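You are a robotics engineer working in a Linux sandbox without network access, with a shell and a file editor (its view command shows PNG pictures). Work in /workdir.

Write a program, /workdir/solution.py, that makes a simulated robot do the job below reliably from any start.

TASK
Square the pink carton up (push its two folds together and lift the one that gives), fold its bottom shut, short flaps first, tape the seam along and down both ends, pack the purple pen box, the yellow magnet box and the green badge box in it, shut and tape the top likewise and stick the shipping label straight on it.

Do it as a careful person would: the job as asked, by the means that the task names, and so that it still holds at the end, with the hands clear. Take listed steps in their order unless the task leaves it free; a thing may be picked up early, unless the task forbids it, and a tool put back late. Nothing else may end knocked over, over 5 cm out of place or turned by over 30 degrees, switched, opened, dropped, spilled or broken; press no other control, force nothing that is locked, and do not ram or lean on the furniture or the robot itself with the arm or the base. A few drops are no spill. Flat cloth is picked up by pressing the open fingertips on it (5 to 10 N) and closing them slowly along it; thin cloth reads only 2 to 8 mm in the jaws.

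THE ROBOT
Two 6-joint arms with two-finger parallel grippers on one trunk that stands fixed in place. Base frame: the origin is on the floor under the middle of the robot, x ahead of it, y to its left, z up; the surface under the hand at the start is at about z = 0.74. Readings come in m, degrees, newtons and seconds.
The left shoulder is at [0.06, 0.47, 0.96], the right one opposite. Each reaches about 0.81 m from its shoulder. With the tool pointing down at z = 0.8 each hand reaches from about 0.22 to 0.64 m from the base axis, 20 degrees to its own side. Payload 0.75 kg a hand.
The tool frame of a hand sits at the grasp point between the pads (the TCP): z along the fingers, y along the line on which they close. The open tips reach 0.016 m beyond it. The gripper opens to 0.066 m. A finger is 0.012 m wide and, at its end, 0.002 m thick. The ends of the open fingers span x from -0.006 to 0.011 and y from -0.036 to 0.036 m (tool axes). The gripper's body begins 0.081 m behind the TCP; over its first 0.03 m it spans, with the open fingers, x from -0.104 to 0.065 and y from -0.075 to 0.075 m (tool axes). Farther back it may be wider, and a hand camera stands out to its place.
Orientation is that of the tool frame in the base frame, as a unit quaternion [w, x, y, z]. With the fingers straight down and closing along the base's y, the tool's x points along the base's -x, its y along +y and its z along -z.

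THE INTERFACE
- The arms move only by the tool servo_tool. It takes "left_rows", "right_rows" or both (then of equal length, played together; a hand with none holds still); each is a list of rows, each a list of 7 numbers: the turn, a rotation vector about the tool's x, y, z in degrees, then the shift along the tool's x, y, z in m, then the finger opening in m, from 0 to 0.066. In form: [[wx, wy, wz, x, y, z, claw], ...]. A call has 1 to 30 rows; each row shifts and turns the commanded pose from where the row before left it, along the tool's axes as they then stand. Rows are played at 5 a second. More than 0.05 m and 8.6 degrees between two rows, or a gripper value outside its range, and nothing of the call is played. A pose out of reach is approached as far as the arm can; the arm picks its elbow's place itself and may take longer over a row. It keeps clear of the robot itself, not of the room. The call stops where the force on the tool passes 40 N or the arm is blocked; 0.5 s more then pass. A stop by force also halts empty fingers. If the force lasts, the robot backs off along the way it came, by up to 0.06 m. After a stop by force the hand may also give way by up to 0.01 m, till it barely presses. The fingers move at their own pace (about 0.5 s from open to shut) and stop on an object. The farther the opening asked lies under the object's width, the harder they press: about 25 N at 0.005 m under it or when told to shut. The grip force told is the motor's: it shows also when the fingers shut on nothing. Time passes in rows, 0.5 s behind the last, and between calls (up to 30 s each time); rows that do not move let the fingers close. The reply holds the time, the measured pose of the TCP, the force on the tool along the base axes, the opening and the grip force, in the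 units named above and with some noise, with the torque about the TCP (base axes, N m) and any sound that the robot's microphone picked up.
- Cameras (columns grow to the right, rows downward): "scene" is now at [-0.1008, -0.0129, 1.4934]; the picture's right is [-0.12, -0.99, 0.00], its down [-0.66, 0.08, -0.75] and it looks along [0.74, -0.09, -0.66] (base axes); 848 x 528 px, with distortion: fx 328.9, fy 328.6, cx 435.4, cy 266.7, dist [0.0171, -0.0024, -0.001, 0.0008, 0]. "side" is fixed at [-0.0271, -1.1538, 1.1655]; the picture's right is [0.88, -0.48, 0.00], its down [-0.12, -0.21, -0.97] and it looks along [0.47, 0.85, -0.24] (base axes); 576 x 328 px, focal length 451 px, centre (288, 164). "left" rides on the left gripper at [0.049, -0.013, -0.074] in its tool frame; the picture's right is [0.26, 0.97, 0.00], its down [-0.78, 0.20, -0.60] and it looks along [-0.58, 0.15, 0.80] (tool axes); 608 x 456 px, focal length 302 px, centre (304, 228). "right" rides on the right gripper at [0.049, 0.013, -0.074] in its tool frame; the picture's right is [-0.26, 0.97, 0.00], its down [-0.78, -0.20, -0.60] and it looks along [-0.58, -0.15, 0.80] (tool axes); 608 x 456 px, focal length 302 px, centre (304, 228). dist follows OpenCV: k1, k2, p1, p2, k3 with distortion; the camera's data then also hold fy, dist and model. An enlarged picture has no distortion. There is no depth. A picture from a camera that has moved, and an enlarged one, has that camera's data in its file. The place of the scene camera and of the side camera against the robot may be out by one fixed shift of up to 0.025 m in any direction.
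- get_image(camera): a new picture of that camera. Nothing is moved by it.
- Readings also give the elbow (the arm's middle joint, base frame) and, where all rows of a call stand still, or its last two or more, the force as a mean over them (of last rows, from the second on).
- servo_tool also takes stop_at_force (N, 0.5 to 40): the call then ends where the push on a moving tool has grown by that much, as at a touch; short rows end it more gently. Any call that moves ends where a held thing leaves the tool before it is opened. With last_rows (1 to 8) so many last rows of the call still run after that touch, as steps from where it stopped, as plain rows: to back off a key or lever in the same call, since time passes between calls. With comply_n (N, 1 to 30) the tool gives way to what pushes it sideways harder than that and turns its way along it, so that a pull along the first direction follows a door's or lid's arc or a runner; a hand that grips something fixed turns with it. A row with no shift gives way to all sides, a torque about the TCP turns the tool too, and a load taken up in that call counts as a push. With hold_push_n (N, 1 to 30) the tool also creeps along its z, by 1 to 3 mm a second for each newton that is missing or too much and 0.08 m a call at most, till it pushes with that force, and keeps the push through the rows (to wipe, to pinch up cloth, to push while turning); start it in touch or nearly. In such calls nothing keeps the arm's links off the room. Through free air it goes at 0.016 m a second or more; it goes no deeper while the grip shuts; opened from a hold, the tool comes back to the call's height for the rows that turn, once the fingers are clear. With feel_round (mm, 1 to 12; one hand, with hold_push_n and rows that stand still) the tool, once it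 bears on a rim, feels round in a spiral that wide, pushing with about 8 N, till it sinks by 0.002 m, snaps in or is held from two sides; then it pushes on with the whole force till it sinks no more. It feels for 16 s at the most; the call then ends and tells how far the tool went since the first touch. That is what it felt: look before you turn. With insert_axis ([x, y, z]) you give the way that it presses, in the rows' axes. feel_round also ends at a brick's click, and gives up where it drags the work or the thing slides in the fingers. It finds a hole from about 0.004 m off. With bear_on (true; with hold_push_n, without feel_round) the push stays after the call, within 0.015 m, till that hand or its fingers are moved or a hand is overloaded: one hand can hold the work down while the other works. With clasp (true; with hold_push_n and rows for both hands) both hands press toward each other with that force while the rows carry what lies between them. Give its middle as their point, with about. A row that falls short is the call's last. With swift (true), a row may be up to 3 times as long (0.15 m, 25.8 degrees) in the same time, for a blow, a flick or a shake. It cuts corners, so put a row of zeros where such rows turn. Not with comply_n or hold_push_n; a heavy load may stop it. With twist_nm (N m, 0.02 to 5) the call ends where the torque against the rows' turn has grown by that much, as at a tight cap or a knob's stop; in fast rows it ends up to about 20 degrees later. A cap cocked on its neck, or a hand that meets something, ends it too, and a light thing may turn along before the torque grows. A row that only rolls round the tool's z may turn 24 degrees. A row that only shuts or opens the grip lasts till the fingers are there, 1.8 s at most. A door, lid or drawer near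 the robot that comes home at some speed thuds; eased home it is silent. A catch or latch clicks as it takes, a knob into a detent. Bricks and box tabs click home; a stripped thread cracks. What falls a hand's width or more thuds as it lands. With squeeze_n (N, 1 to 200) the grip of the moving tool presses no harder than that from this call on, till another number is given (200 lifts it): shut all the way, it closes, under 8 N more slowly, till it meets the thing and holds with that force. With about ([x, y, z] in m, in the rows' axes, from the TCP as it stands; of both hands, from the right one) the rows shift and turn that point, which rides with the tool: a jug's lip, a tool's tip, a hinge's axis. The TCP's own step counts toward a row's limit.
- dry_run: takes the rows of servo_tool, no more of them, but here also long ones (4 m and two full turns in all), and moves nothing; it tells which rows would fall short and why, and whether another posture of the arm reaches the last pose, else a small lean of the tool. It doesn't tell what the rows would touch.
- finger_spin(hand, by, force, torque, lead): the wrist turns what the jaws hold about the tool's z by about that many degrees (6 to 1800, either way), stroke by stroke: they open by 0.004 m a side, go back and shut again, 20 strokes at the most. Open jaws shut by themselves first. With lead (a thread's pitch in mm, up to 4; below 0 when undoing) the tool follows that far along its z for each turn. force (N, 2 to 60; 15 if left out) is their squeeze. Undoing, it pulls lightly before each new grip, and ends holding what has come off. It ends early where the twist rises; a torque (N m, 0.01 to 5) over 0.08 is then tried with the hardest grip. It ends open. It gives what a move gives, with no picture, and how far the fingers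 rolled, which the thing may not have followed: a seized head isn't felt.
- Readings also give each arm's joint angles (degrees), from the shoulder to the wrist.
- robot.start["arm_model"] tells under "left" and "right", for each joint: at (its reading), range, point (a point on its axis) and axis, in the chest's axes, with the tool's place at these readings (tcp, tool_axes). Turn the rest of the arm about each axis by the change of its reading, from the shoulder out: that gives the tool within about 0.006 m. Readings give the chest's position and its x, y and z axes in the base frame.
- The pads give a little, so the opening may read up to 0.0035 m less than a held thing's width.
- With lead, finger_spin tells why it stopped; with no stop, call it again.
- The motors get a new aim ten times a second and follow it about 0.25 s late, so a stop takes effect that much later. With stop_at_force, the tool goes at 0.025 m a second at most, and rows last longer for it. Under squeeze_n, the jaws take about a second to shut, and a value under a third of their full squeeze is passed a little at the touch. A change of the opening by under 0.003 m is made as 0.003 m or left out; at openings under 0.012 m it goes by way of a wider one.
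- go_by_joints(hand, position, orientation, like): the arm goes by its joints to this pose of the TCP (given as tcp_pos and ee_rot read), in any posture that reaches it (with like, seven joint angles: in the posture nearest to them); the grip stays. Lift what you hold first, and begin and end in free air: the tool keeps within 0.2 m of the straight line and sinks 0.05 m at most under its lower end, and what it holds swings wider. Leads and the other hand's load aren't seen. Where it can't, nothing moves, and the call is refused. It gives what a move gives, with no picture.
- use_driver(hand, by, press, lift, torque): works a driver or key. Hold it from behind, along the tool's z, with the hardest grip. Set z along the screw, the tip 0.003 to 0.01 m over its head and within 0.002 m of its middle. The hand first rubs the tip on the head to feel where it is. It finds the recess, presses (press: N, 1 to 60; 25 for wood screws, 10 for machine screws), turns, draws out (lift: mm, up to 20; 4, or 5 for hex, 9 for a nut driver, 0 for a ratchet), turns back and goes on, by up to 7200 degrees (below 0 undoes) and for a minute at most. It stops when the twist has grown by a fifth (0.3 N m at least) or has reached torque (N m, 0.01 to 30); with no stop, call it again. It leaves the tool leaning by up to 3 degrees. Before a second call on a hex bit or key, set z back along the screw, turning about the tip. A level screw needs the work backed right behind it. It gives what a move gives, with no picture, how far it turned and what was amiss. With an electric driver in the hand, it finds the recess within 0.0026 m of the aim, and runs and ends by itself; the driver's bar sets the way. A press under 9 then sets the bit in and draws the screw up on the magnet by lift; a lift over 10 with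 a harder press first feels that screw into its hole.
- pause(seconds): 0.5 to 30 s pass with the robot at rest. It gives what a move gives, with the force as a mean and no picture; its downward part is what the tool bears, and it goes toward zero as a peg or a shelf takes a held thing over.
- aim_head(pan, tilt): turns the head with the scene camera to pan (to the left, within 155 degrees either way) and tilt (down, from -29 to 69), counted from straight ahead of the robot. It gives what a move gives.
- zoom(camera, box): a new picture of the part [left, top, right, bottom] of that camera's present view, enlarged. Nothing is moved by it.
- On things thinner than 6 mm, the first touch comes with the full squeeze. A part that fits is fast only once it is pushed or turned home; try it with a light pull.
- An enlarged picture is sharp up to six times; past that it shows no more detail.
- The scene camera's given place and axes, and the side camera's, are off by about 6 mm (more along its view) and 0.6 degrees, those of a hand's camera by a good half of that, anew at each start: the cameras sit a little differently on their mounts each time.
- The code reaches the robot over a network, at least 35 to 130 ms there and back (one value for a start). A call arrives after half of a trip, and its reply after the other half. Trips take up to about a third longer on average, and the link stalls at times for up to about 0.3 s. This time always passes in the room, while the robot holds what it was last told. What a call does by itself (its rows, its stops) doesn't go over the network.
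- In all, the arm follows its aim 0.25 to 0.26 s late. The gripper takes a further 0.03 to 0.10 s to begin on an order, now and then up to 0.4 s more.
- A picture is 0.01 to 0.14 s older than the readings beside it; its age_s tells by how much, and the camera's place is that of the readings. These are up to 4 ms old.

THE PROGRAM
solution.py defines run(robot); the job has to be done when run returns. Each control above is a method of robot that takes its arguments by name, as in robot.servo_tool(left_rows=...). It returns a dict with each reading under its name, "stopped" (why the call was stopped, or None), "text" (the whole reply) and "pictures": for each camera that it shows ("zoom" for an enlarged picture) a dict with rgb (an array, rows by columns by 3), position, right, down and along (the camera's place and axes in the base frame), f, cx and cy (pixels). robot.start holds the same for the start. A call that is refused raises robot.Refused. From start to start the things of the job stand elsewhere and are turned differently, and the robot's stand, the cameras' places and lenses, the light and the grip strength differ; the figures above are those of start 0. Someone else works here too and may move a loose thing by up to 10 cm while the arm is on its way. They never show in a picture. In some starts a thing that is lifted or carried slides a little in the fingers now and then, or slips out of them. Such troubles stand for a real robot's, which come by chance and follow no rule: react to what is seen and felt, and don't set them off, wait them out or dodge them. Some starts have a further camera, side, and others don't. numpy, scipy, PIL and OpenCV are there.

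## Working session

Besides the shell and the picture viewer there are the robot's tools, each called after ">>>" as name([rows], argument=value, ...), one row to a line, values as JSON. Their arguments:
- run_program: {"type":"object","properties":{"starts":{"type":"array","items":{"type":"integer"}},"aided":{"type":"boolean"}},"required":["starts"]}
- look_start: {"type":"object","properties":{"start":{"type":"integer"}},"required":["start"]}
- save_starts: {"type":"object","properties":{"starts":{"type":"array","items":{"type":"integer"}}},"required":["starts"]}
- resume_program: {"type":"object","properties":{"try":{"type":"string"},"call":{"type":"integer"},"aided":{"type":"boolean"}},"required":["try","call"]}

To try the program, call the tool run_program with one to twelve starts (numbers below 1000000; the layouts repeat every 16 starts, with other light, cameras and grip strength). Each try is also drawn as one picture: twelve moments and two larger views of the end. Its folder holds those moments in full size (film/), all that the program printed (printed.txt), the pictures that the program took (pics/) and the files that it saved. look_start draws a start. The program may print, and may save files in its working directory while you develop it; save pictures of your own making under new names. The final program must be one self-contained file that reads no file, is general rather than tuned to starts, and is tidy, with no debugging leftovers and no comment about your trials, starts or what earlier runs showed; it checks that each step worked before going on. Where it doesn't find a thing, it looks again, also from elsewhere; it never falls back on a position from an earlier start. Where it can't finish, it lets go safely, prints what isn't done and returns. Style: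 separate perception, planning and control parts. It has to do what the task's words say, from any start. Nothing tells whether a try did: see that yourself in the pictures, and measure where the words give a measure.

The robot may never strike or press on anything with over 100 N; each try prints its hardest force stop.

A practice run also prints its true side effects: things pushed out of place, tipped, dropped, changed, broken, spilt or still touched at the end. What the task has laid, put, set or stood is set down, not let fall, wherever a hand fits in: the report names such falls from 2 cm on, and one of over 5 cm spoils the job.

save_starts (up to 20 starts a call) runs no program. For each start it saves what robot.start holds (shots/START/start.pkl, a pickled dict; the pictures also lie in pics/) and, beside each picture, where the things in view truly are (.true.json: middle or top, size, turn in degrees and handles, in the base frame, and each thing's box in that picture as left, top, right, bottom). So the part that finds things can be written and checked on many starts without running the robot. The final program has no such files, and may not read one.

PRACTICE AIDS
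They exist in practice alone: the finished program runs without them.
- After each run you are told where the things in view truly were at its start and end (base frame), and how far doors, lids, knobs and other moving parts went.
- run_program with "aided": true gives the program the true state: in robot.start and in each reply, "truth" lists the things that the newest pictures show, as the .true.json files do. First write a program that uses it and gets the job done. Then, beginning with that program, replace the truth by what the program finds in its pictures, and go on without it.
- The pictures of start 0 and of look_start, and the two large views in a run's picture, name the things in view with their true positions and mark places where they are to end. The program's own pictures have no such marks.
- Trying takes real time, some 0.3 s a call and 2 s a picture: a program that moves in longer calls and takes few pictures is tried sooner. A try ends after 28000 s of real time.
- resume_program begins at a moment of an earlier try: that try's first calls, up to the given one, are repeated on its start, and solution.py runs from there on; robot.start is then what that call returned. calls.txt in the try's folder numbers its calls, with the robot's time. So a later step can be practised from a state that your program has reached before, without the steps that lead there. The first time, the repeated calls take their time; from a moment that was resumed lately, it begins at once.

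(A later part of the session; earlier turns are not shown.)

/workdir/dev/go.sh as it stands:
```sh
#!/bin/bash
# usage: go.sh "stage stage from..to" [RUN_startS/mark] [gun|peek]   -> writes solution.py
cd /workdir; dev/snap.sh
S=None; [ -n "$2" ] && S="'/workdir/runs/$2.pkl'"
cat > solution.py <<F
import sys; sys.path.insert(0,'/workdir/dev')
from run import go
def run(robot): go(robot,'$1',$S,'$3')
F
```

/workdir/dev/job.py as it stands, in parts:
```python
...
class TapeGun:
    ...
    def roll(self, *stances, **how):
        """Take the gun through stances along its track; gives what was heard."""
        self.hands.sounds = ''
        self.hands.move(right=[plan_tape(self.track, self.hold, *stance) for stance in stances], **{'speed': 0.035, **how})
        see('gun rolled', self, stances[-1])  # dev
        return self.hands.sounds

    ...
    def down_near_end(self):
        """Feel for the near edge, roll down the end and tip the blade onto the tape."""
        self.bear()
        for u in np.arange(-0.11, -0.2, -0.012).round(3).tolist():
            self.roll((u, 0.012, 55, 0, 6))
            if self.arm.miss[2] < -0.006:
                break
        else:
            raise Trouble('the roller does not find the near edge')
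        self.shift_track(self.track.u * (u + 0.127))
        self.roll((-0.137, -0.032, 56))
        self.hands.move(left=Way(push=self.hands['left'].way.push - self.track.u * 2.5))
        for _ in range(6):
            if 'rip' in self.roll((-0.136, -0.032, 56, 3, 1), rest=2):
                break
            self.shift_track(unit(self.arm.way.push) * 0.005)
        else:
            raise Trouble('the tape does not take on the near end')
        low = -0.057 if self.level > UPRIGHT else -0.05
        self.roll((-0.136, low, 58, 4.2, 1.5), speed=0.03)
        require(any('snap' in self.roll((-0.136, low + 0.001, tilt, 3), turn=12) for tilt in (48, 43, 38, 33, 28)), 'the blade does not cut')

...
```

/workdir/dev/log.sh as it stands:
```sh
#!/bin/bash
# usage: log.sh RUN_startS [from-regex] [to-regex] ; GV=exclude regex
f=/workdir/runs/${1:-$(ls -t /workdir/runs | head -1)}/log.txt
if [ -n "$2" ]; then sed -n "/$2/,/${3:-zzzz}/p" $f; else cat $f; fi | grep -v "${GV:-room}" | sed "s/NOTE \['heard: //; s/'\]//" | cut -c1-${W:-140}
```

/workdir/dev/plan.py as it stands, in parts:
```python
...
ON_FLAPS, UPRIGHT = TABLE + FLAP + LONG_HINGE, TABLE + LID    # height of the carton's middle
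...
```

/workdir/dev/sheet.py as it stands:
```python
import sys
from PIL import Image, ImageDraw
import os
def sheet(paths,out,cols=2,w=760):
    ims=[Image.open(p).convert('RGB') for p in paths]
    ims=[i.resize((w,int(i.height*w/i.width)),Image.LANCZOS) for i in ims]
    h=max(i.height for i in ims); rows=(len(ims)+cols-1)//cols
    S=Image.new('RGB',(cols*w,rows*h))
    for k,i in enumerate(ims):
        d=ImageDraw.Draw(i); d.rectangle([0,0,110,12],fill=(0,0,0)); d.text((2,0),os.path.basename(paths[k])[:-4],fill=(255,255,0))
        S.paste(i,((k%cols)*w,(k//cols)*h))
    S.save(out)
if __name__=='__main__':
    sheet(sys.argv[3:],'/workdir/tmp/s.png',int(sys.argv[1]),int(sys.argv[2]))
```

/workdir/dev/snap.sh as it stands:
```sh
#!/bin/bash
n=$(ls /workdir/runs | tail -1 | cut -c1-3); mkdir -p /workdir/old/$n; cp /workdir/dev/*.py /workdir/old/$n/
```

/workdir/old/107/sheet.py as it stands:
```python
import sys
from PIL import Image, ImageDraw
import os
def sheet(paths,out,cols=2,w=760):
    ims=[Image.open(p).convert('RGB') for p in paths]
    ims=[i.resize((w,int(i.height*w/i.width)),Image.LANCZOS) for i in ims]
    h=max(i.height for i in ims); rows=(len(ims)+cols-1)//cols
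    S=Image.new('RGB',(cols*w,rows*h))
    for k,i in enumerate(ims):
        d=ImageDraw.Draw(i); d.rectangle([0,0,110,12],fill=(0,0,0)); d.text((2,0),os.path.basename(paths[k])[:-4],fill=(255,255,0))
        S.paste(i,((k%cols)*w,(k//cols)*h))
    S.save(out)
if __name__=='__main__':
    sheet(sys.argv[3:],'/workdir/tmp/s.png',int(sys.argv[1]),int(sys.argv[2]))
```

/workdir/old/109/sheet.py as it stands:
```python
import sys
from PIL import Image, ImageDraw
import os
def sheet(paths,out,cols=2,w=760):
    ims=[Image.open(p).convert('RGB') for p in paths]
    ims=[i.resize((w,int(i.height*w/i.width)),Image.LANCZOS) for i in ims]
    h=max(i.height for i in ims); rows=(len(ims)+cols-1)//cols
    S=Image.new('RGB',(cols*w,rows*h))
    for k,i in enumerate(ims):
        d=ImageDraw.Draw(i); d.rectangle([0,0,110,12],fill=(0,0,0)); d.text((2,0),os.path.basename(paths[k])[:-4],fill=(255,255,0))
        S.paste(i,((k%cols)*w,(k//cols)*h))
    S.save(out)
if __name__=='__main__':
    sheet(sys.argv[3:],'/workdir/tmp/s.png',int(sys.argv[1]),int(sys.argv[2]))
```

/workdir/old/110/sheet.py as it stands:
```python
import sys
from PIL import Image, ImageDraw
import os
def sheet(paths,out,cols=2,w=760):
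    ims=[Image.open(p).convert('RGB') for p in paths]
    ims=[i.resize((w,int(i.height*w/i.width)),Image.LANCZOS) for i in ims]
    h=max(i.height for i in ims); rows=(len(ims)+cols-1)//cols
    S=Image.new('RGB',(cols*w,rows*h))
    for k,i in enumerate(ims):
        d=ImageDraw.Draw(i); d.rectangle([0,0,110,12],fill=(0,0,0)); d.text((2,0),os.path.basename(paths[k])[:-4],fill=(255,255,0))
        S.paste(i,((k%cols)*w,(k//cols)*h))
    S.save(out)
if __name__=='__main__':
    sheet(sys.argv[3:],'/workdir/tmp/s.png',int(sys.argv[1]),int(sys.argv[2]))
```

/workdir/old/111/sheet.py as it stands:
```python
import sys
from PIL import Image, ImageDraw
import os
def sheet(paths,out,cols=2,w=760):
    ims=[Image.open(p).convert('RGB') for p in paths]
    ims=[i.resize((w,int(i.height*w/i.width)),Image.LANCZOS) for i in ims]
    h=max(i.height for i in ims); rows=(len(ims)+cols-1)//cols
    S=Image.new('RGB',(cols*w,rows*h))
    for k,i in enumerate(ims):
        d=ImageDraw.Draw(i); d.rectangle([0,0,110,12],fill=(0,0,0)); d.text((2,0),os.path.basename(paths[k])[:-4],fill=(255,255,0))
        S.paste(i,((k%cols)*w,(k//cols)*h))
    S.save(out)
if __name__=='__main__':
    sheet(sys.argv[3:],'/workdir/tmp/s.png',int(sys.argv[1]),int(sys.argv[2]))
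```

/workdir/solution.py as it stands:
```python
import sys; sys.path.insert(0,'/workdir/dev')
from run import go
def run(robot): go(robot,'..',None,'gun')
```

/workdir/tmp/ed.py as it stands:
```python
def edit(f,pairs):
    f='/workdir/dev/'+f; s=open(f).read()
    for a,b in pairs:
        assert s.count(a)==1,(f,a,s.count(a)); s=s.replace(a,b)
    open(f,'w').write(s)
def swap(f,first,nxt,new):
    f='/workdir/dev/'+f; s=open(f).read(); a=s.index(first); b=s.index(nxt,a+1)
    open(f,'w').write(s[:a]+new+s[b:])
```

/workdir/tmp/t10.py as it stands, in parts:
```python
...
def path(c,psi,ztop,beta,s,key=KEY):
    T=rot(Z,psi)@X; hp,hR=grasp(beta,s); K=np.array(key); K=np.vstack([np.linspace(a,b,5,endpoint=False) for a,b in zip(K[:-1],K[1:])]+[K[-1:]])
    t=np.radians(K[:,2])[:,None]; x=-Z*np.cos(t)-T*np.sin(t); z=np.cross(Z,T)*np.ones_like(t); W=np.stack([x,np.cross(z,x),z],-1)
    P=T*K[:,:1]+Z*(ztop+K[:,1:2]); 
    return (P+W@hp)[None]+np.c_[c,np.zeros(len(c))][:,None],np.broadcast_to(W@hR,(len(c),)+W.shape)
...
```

View /workdir/runs/113_start38/film.png

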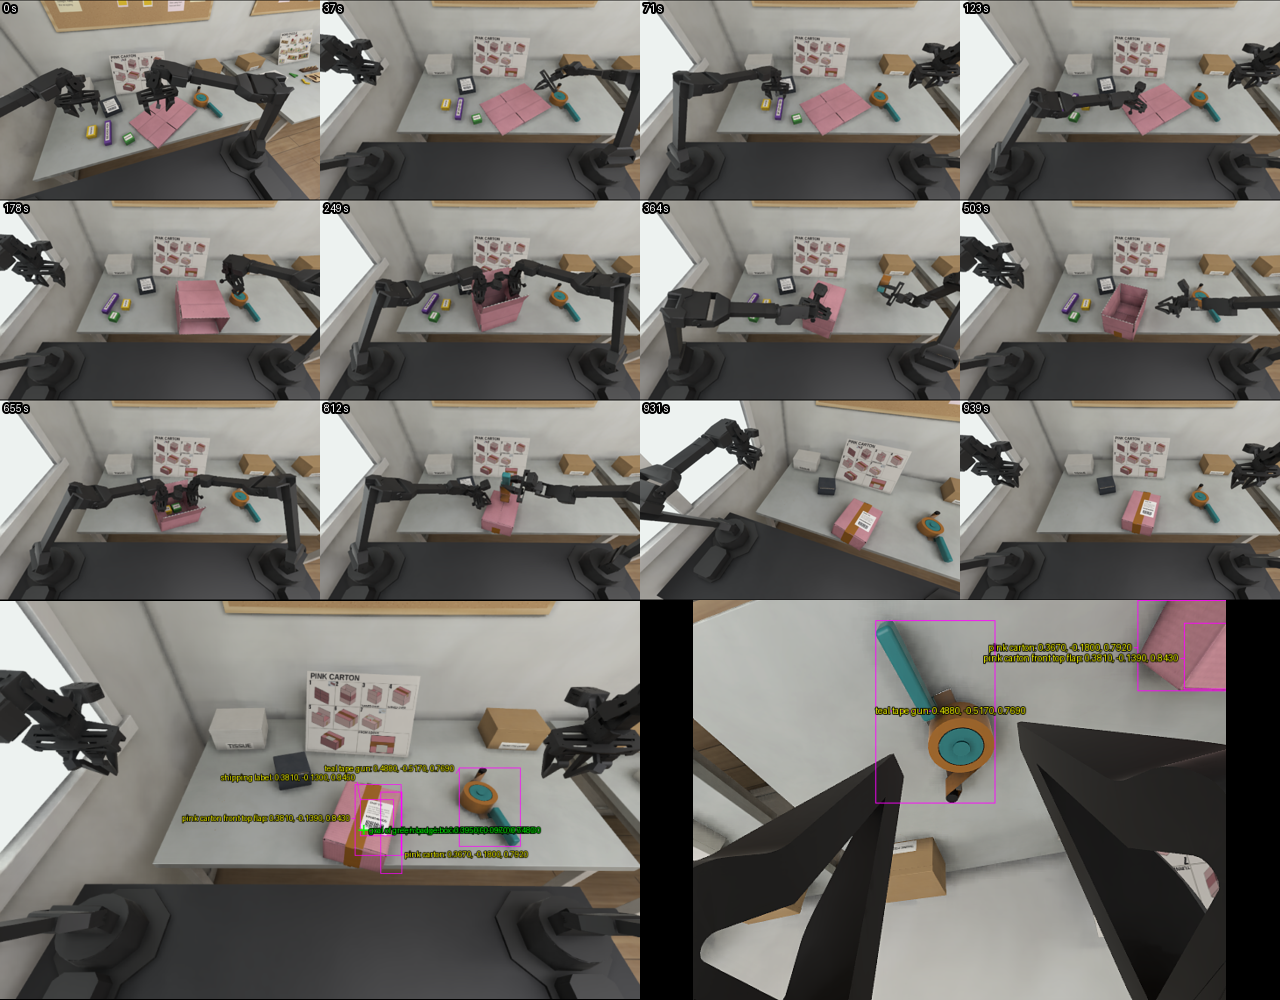

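```bash
cd /workdir; W=150 GV='room\|gun misfit' dev/log.sh 113_start37 "MARK long " "MARK seal"; python3 dev/sheet.py 3 620 $(for s in 37 38 39; do ls runs/113_start$s/pics/*zoom.png | tail -2 | head -1; done)
```

```text
MARK long call 207 t 344
   gun gripped   R [ 438 -536  750] miss [-2 -1  1] F [1 0 3] gap 22.6 call 214
   roll (0.162,-0.044,-15) miss [-3  1  6] track [ 0 -5  0] F [-3 -2 -4] gap 22 call 217 true [157   6 -41] tilt -14 roll -3 mv [ 2 -1]
   held [-4.  2.] 0.21
   roll (0.162,-0.044,-15) miss [-2 -1 -1] track [ 0 -5  0] F [ 0 -1 -6] gap 22 call 220 true [159  -4 -48] tilt -14 roll -1 mv [ 2 -1]
   NOTE rip, rip
   roll (0.136,-0.011,-22,-5,2) miss [-11   5   1] track [ 0 -5  0] F [-1 -2 -4] gap 24 call 223 true [136   5 -24] tilt -16 roll 0 mv [-2 -1]
   roll (0.134,0.03,-5,-1,-0.5) miss [-7  4  1] track [ 0 -5  0] F [ 5  2 -5] gap 22 call 225 true [122   0  24] tilt -5 roll -0 mv [ 1 -1]
   roll (0.10800000000000001,0.028,9.90909090909091,-0.5,0,0.0) miss [-5  3  1] track [0 0 0] F [ 3  2 -4] gap 22 call 227 true [107   5  23] tilt 11 
   held [-2.  0.] 0.19
   NOTE rip
   roll (0.1,0.012,15.90909090909091,-0.5,6,0.0) miss [-1  2  5] track [0 0 0] F [2 3 3] gap 22 call 230 true [101   2  10] tilt 18 roll -0 mv [ 1 -1]
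   bear ('right',) -5
   bear ('right',) 1
   NOTE rip, rip
   roll (0.065,0.012,21.21212121212121,0,6) miss [ 1 -2 -1] track [0 0 5] F [2 2 0] gap 22 call 233 true [68 -3 10] tilt 22 roll 0 mv [ 1 -1]
   bear ('right',) 1
   NOTE rip
   roll (0.03,0.012,26.85714285714286,0,6) miss [ 2 -3  0] track [0 0 5] F [2 3 1] gap 22 call 235 true [32 -3 10] tilt 27 roll 1 mv [ 1 -1]
   bear ('right',) 0
   NOTE rip
   roll (-0.01,0.012,34.285714285714285,0,6) miss [0 0 0] track [0 0 5] F [2 2 0] gap 22 call 239 true [-9  0 10] tilt 34 roll 0 mv [1 0]
   bear ('right',) 0
   NOTE rip, rip
   roll (-0.05,0.012,43.333333333333336,0,6) miss [ 2 -2  2] track [0 0 5] F [1 4 2] gap 22 call 241 true [-49  -2  10] tilt 42 roll 0 mv [1 0]
   bear ('right',) -2
   NOTE rip, rip
   roll (-0.09,0.012,54.0,0,6) miss [1 0 1] track [0 0 5] F [1 1 3] gap 22 call 243 true [-89  -2  11] tilt 53 roll 0 mv [1 0]
   bear ('right',) -1
   NOTE rip
   roll (-0.11,0.012,55,0,6) miss [ 1 -1 -1] track [0 0 5] F [ 1 -2  1] gap 22 call 245 true [-104   -1   11] tilt 55 roll 0 mv [1 0]
   roll (-0.122,0.012,55,0,6) miss [ 1 -1 -1] track [0 0 5] F [ 2 -1  1] gap 22 call 247 true [-118   -1   10] tilt 55 roll 0 mv [1 0]
   roll (-0.134,0.012,55,0,6) miss [ -3  -4 -11] track [0 0 5] F [ 1 -2 -4] gap 22 call 249 true [-143   -3  -10] tilt 50 roll 0 mv [2 0]
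   roll (-0.137,-0.032,56) miss [-5  5  5] track [-7  0  5] F [-1  0 -2] gap 22 call 251 true [-136    3  -17] tilt 60 roll -0 mv [2 0]
   roll (-0.136,-0.032,56,3,1) miss [1 2 3] track [-7  0  5] F [-4  1 -3] gap 23 call 254 true [-137    1  -31] tilt 56 roll -0 mv [2 0]
   roll (-0.136,-0.032,56,3,1) miss [3 3 3] track [-2  0  4] F [-4  0 -2] gap 24 call 256 true [-136    0  -40] tilt 53 roll 0 mv [2 0]
   roll (-0.136,-0.032,56,3,1) miss [2 3 2] track [3 0 2] F [-4  0 -2] gap 24 call 258 true [-136    2  -45] tilt 52 roll 0 mv [2 0]
   NOTE rip
   roll (-0.136,-0.032,56,3,1) miss [2 2 0] track [8 0 0] F [-5  1 -3] gap 25 call 260 true [-137    1  -53] tilt 50 roll 0 mv [2 0]
   roll (-0.136,-0.057,58,4.2,1.5) miss [ 5 -1  1] track [8 0 0] F [-4  0 -2] gap 25 call 262 true [-136   -4  -81] tilt 50 roll 1 mv [2 0]
   roll (-0.136,-0.056,48,3) miss [5 3 5] track [8 0 0] F [-4  4 -5] gap 25 call 264 true [-137    1  -73] tilt 43 roll 0 mv [2 0]
   roll (-0.136,-0.056,43,3) miss [2 5 7] track [8 0 0] F [-5  3 -3] gap 25 call 266 true [-141   -1  -70] tilt 38 roll 0 mv [2 0]
   roll (-0.136,-0.056,38,3) miss [-1  4  9] track [8 0 0] F [-6  2 -4] gap 25 call 268 true [-146   -3  -67] tilt 33 roll 0 mv [2 0]
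   roll (-0.136,-0.056,33,3) miss [-4  4 10] track [8 0 0] F [-8  1 -2] gap 25 call 270 true [-151   -4  -65] tilt 28 roll 0 mv [2 0]
   roll (-0.136,-0.056,28,3) miss [-8  6 12] track [8 0 0] F [-8  0 -1] gap 25 call 272 true [-156   -2  -61] tilt 23 roll -0 mv [2 2]
   NOTE snap
   gun laid      R [ 434 -538  751] miss [ 1 -1  2] F [-1  2  5] gap 21.8 call 281
Setback: the blade does not cut
     true setback call 285 [ 393 -112  876] hd -21 e [0. 0. 1.] th 88 bb:90 fb:90 lb:92 rb:97
   call 288   carton [0.029] [ 392. -111.] [-20.  88.  97.  94.  85.  78.]
     true  [ 393 -112  876] hd -21 e [0. 0. 1.] th 88 bb:90 fb:90 lb:92 rb:97
   tape aaaaaaaaaaaaaaaaaaaaaaaaaaaaaaaaaaaaaaaaaaaaaaaaaaaaaaaa
   tape bbbbbbbbbbbb00000000
   tape bbbbbbbbbbbbbb
   tape 98ccccccccccc0000000
   tape cccccccccccccc
MARK seal call 294 t 475
```

View /workdir/tmp/s.png

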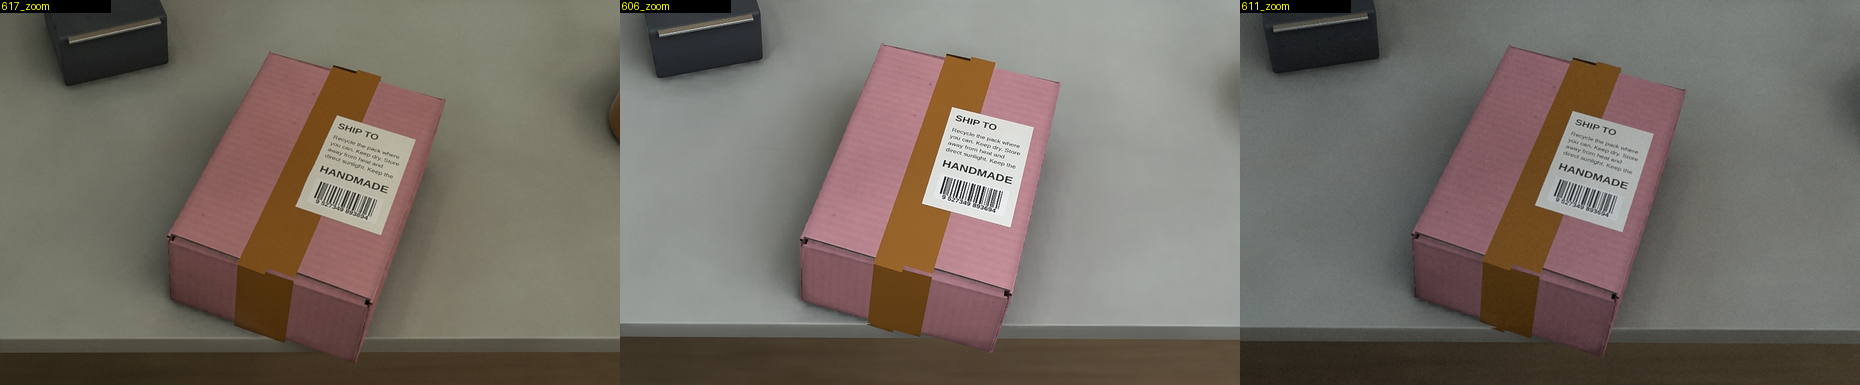

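```bash
cd /workdir; for s in 37 38 39; do echo == $s; W=170 GV='room\|gun misfit' dev/log.sh 113_start$s | awk '/NOTE/{n=$0;next} /roll \(-0.1[2-9]/{sub(/ *NOTE/,"",n); print $0, "|", n} /gun laid/{print "--", n} {n=""}' | sed 's/ *roll //; s/ gap [0-9]* call [0-9]*//; s/roll [-0-9]* mv.*|/|/; s/  */ /g' | tail -n +$([ $s = 37 ] && echo 15 || echo 1); done
```

```text
== 37
(-0.122,0.012,55,0,6) miss [ 3 1 -1] track [5 0 4] F [ 1 -2 1] true [-109 4 10] tilt 56 | 
(-0.134,0.012,55,0,6) miss [ 5 1 -1] track [5 0 4] F [ 2 -1 2] true [-120 2 10] tilt 56 | 
(-0.146,0.012,55,0,6) miss [ 0 -6 -14] track [5 0 4] F [ 2 -3 -4] true [-148 0 -16] tilt 50 | 
(-0.137,-0.032,56) miss [0 2 0] track [-14 0 4] F [ 2 -2 -3] true [-137 5 -24] tilt 60 | 
(-0.136,-0.032,56,3,1) miss [ 0 2 -1] track [-14 0 4] F [-3 -1 -4] true [-136 6 -26] tilt 59 | 
(-0.136,-0.032,56,3,1) miss [1 3 0] track [-9 0 2] F [-4 0 -2] true [-136 5 -32] tilt 57 | 
(-0.136,-0.032,56,3,1) miss [ 1 1 -1] track [-4 0 1] F [-5 0 -3] true [-136 4 -41] tilt 55 | rip
(-0.136,-0.05,58,4.2,1.5) miss [ 6 -1 -4] track [-4 0 1] F [-3 -2 -2] true [-137 2 -70] tilt 53 | snap, rip
(-0.136,-0.049,48,3) miss [ 6 1 -2] track [-4 0 1] F [-4 2 -6] true [-137 3 -65] tilt 46 | 
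(-0.136,-0.049,43,3) miss [ 7 0 -2] track [-4 0 1] F [-4 2 -6] true [-137 4 -65] tilt 41 | snap
-- 
== 38
(-0.122,0.012,55,0,6) miss [ 0 2 -1] track [0 0 5] F [ 2 -2 2] true [-123 13 10] tilt 53 | 
(-0.134,0.012,55,0,6) miss [ -5 -3 -16] track [0 0 5] F [ 2 -3 -5] true [-144 7 -10] tilt 50 | 
(-0.137,-0.032,56) miss [-5 7 4] track [-7 0 5] F [-1 1 -3] true [-137 13 -16] tilt 60 | 
(-0.136,-0.032,56,3,1) miss [-3 7 2] track [-7 0 5] F [-4 1 -3] true [-135 2 -20] tilt 59 | 
(-0.136,-0.032,56,3,1) miss [-5 6 1] track [-2 0 4] F [-5 1 -3] true [-135 -3 -26] tilt 58 | rip
(-0.136,-0.057,58,4.2,1.5) miss [3 5 0] track [-2 0 4] F [-5 2 -2] true [-136 -6 -59] tilt 56 | rip
(-0.136,-0.056,48,3) miss [1 6 2] track [-2 0 4] F [-4 4 -7] true [-137 -8 -57] tilt 47 | 
(-0.136,-0.056,43,3) miss [1 5 2] track [-2 0 4] F [-5 3 -6] true [-138 -7 -57] tilt 42 | 
(-0.136,-0.056,38,3) miss [-1 6 3] track [-2 0 4] F [-5 2 -5] true [-138 -7 -54] tilt 38 | snap
-- 
(-0.122,0.012,55,0,6) miss [5 2 0] track [5 0 4] F [ 1 -2 3] true [-112 3 10] tilt 54 | 
(-0.134,0.012,55,0,6) miss [-3 -2 -9] track [5 0 4] F [ 0 -1 -3] true [-136 2 -4] tilt 50 | 
(-0.137,-0.032,56) miss [-9 4 2] track [-2 0 4] F [-2 -2 -2] true [-136 7 -21] tilt 58 | 
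(-0.136,-0.032,56,3,1) miss [-5 3 -1] track [-2 0 4] F [-5 -1 -2] true [-137 7 -30] tilt 56 | rip
(-0.136,-0.05,58,4.2,1.5) miss [ 3 0 -3] track [-2 0 4] F [-4 -2 -2] true [-137 0 -60] tilt 54 | rip, snap, rip
(-0.136,-0.049,48,3) miss [ 4 2 -1] track [-2 0 4] F [-5 2 -8] true [-138 2 -56] tilt 45 | 
(-0.136,-0.049,43,3) miss [3 2 0] track [-2 0 4] F [-5 3 -7] true [-138 1 -54] tilt 40 | snap
-- 
== 39
(-0.122,0.012,55,0,6) miss [5 0 1] track [0 0 2] F [ 2 -3 2] true [-117 6 11] tilt 55 | 
(-0.134,0.012,55,0,6) miss [ -2 -4 -11] track [0 0 2] F [ 1 -2 -4] true [-139 0 -8] tilt 51 | 
(-0.137,-0.032,56) miss [-6 4 4] track [-7 0 2] F [-3 0 -3] true [-137 8 -19] tilt 60 | 
(-0.136,-0.032,56,3,1) miss [-5 4 2] track [-7 0 2] F [-5 1 -2] true [-137 4 -24] tilt 59 | rip
(-0.136,-0.057,58,4.2,1.5) miss [3 2 0] track [-7 0 2] F [-7 1 -2] true [-135 -4 -56] tilt 58 | rip
(-0.136,-0.056,48,3) miss [3 3 0] track [-7 0 2] F [-6 3 -6] true [-135 -3 -56] tilt 49 | 
(-0.136,-0.056,43,3) miss [3 4 1] track [-7 0 2] F [-6 2 -6] true [-137 -3 -57] tilt 44 | 
(-0.136,-0.056,38,3) miss [3 4 3] track [-7 0 2] F [-6 3 -5] true [-137 -4 -55] tilt 39 | snap
-- 
(-0.122,0.012,55,0,6) miss [ 3 -1 0] track [5 0 3] F [ 2 -3 2] true [-113 6 11] tilt 54 | 
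(-0.134,0.012,55,0,6) miss [-3 -4 -8] track [5 0 3] F [ 0 -2 -2] true [-136 3 -3] tilt 51 | 
(-0.137,-0.032,56) miss [-9 4 2] track [-2 0 3] F [-1 -2 -2] true [-137 7 -19] tilt 59 | 
(-0.136,-0.032,56,3,1) miss [-10 5 1] track [-2 0 3] F [-5 -2 -2] true [-137 7 -21] tilt 58 | rip
(-0.136,-0.05,58,4.2,1.5) miss [-1 1 -1] track [-2 0 3] F [-6 -1 -1] true [-137 4 -52] tilt 56 | rip
(-0.136,-0.049,48,3) miss [-1 2 -1] track [-2 0 3] F [-6 2 -7] true [-138 6 -53] tilt 47 | 
(-0.136,-0.049,43,3) miss [-1 2 -1] track [-2 0 3] F [-6 2 -7] true [-136 7 -51] tilt 43 | 
(-0.136,-0.049,38,3) miss [-2 2 1] track [-2 0 3] F [-6 1 -5] true [-138 4 -50] tilt 38 | snap
-- 
```

```bash
cd /workdir; cat > tmp/e2.py <<'E'
import sys; sys.path.insert(0,'/workdir/tmp')
from ed import *
edit('job.py',[
("""        for _ in range(6):
            if 'rip' in self.roll((-0.136, -0.032, 56, 3, 1), rest=2):""","""        for presses in range(6):
            if 'rip' in self.roll((-0.136, -0.032, 56, 3, 1), rest=2):"""),
("low = -0.057 if self.level > UPRIGHT else -0.05","low = (-0.057 if self.level > UPRIGHT else -0.05) + 0.007 * np.clip(presses - 1, 0, 3)"),
])
E
python3 tmp/e2.py; dev/snap.sh; python3 dev/build.py
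```

```text
1967 lines
```

>>> run_program(starts=[40,41])

```text
start 40: the program ran to its end; ended at 1083 s after 617 calls; force stops 0; side effects: none; picture: runs/114_start40/film.png
truly, at the start (base frame, m): pink carton middle [0.447, -0.132, 0.742], turned -60.0 degrees; purple pen box middle [0.394, 0.109, 0.755], turned -106.0 degrees; pink carton inside top [0.408, -0.154, 0.828], turned -60.0 degrees; yellow magnet box middle [0.588, 0.238, 0.756], turned 145.0 degrees; green badge box middle [0.549, 0.103, 0.758], turned 163.0 degrees; shipping label middle [0.643, 0.091, 0.815], turned -87.0 degrees; pink carton front bottom flap middle [0.366, -0.179, 0.742], turned to 0.0 degrees (shut 90.0, open 0.0); pink carton left bottom flap middle [0.351, -0.146, 0.749], turned to 0.0 degrees (shut 90.0, open 0.0); pink carton back bottom flap middle [0.451, -0.326, 0.752], turned to 0.0 degrees (shut 90.0, open 0.0); pink carton left wall middle [0.429, -0.101, 0.749], turned to 2.0 degrees (shut 90.0, open 0.0); pink carton back wall middle [0.532, -0.278, 0.752], turned to 178.0 degrees (shut 90.0, open 0.0); pink carton right bottom flap middle [0.472, -0.354, 0.745], turned to -0.0 degrees (shut 90.0, open 0.0); pink carton right wall middle [0.55, -0.309, 0.745], turned to 2.0 degrees (shut 90.0, open 0.0); pink carton front top flap middle [0.528, -0.084, 0.742], turned to 0.0 degrees (shut 90.0, open 0.0); pink carton left top flap middle [0.507, -0.056, 0.749], turned to 0.0 degrees (shut 90.0, open 0.0); pink carton back top flap middle [0.613, -0.231, 0.752], turned to 0.0 degrees (shut 90.0, open 0.0)
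truly, at the end (base frame, m): pink carton middle [0.379, -0.176, 0.792], turned 160.0 degrees; purple pen box middle [0.363, -0.117, 0.762], turned -21.0 degrees; pink carton inside top [0.408, -0.094, 0.748], turned 160.0 degrees; yellow magnet box middle [0.368, -0.042, 0.763], turned 161.0 degrees; green badge box middle [0.435, -0.062, 0.771], turned 161.0 degrees; shipping label middle [0.395, -0.127, 0.845], turned -109.0 degrees; teal tape gun middle [0.494, -0.515, 0.769], turned 13.0 degrees; pink carton front top flap middle [0.394, -0.135, 0.843], turned to 90.3 degrees (shut 90.0, open 0.0)
truly, parts that move: pink carton front bottom flap turns from 90 (shut) to 0 (open) degrees: 0 at the start, -38.9 to 90.3 on the way, 90 at the end; pink carton left bottom flap turns from 90 (shut) to 0 (open) degrees: 0 at the start, 0 to 146.5 on the way, 89.7 at the end; pink carton back bottom flap turns from 90 (shut) to 0 (open) degrees: 0 at the start, -41.2 to 90.4 on the way, 90 at the end; pink carton left wall turns from 90 (shut) to 0 (open) degrees: 2 at the start, 2 to 135 on the way, 87.8 at the end; pink carton back wall turns from 90 (shut) to 0 (open) degrees: 178 at the start, 45 to 178 on the way, 92.2 at the end; pink carton right bottom flap turns from 90 (shut) to 0 (open) degrees: -0 at the start, -0 to 158.7 on the way, 89.7 at the end; pink carton right wall turns from 90 (shut) to 0 (open) degrees: 2 at the start, 2 to 135 on the way, 87.8 at the end; pink carton front top flap turns from 90 (shut) to 0 (open) degrees: 0 at the start, -40.6 to 90.4 on the way, 90.3 at the end
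Setback: the fingers have missed the green box
Setback: stopped in row 6 (right hand): the held thing left the tool; the commanded pose is now the measured one
Setback: stopped in row 5 (left hand): the held thing left the tool; the commanded pose is now the measured one
Setback: stopped in row 9 (left hand): the held thing left the tool; the commanded pose is now the measured one
The carton is packed, taped and labelled.

start 41: the program ran to its end; ended at 986 s after 558 calls; force stops 0; side effects: none; picture: runs/114_start41/film.png
truly, at the start (base frame, m): pink carton middle [0.47, -0.13, 0.742], turned -101.0 degrees; purple pen box middle [0.525, 0.25, 0.755], turned 92.0 degrees; pink carton inside top [0.427, -0.121, 0.828], turned -101.0 degrees; yellow magnet box middle [0.37, 0.091, 0.756], turned -6.0 degrees; green badge box middle [0.396, 0.209, 0.758], turned -87.0 degrees; shipping label middle [0.618, 0.085, 0.815], turned -115.0 degrees; pink carton left bottom flap middle [0.389, -0.078, 0.749], turned to 0.0 degrees (shut 90.0, open 0.0); pink carton front bottom flap middle [0.378, -0.112, 0.742], turned to 0.0 degrees (shut 90.0, open 0.0); pink carton left wall middle [0.477, -0.096, 0.749], turned to 2.0 degrees (shut 90.0, open 0.0); pink carton back bottom flap middle [0.345, -0.279, 0.752], turned to 0.0 degrees (shut 90.0, open 0.0); pink carton right bottom flap middle [0.343, -0.314, 0.745], turned to -0.0 degrees (shut 90.0, open 0.0); pink carton back wall middle [0.438, -0.297, 0.752], turned to 178.0 degrees (shut 90.0, open 0.0); pink carton left top flap middle [0.565, -0.113, 0.749], turned to 0.0 degrees (shut 90.0, open 0.0); pink carton front top flap middle [0.562, -0.148, 0.742], turned to 0.0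 degrees (shut 90.0, open 0.0); pink carton back top flap middle [0.53, -0.315, 0.752], turned to 0.0 degrees (shut 90.0, open 0.0)
truly, at the end (base frame, m): pink carton middle [0.364, -0.187, 0.792], turned 156.0 degrees; purple pen box middle [0.346, -0.131, 0.762], turned 158.0 degrees; pink carton inside top [0.398, -0.108, 0.748], turned 156.0 degrees; yellow magnet box middle [0.36, -0.052, 0.763], turned -23.0 degrees; green badge box middle [0.422, -0.078, 0.763], turned -23.0 degrees; shipping label middle [0.38, -0.142, 0.845], turned -113.0 degrees; teal tape gun middle [0.488, -0.51, 0.769], turned 11.0 degrees; pink carton front top flap middle [0.381, -0.147, 0.843], turned to 90.2 degrees (shut 90.0, open 0.0); pink carton left top flap middle [0.467, -0.139, 0.834], turned to 96.7 degrees (shut 90.0, open 0.0)
truly, parts that move: pink carton left bottom flap turns from 90 (shut) to 0 (open) degrees: 0 at the start, 0 to 145.5 on the way, 89.7 at the end; pink carton front bottom flap turns from 90 (shut) to 0 (open) degrees: 0 at the start, -40.6 to 90.3 on the way, 90 at the end; pink carton left wall turns from 90 (shut) to 0 (open) degrees: 2 at the start, 2 to 135 on the way, 87.8 at the end; pink carton back bottom flap turns from 90 (shut) to 0 (open) degrees: 0 at the start, -39.6 to 90.4 on the way, 90 at the end; pink carton right bottom flap turns from 90 (shut) to 0 (open) degrees: -0 at the start, -0 to 159.1 on the way, 89.7 at the end; pink carton back wall turns from 90 (shut) to 0 (open) degrees: 178 at the start, 45 to 178 on the way, 92.2 at the end; pink carton left top flap turns from 90 (shut) to 0 (open) degrees: 0 at the start, 0 to 158.4 on the way, 96.7 at the end; pink carton front top flap turns from 90 (shut) to 0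 (open) degrees: 0 at the start, -41.1 to 90.4 on the way, 90.2 at the end
Setback: the purple box has moved
Setback: a long flap has sprung open
The carton is packed, taped and labelled.
```

View /workdir/runs/114_start40/film.png

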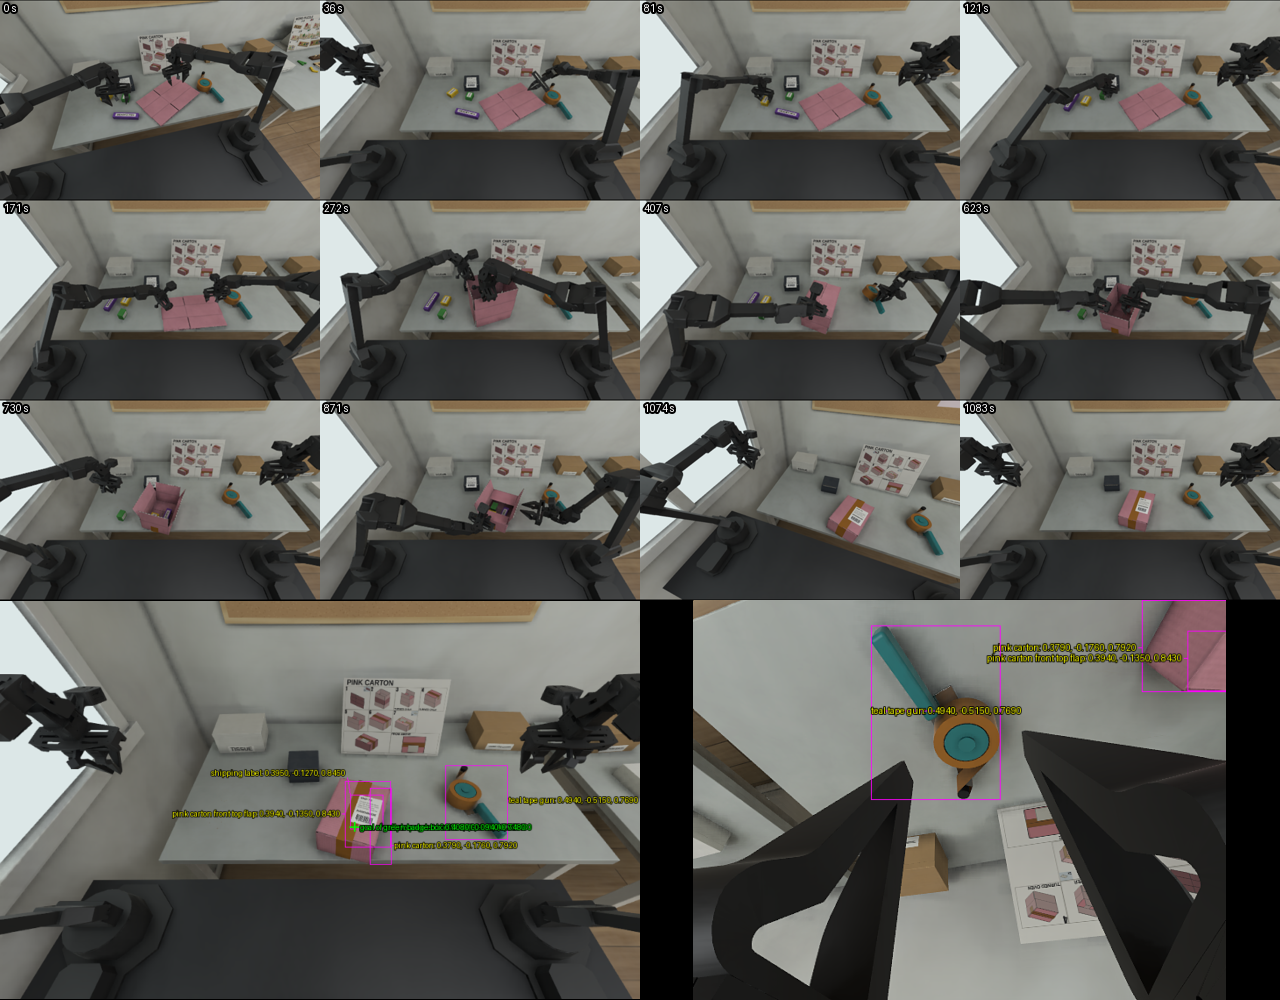

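```bash
cd /workdir; cp solution.py old/solution_114.py; cat runs/114_start40/printed.txt | cut -c1-200; grep -n -i "left the tool\|stopped" runs/114_start40/calls.txt | head; sed -n 1,3p runs/114_start40/calls.txt | cut -c1-200; ls runs/114_start40/pics | wc -l
```

```text
Setback: the fingers have missed the green box
Setback: stopped in row 6 (right hand): the held thing left the tool; the commanded pose is now the measured one
Setback: stopped in row 5 (left hand): the held thing left the tool; the commanded pose is now the measured one
Setback: stopped in row 9 (left hand): the held thing left the tool; the commanded pose is now the measured one
The carton is packed, taped and labelled.
1 1.8 s go_by_joints
2 3.3 s go_by_joints
3 4.5 s aim_head
286
```

```bash
cd /workdir
dev/go.sh ".." "" ""
```

```text
(no output)
```

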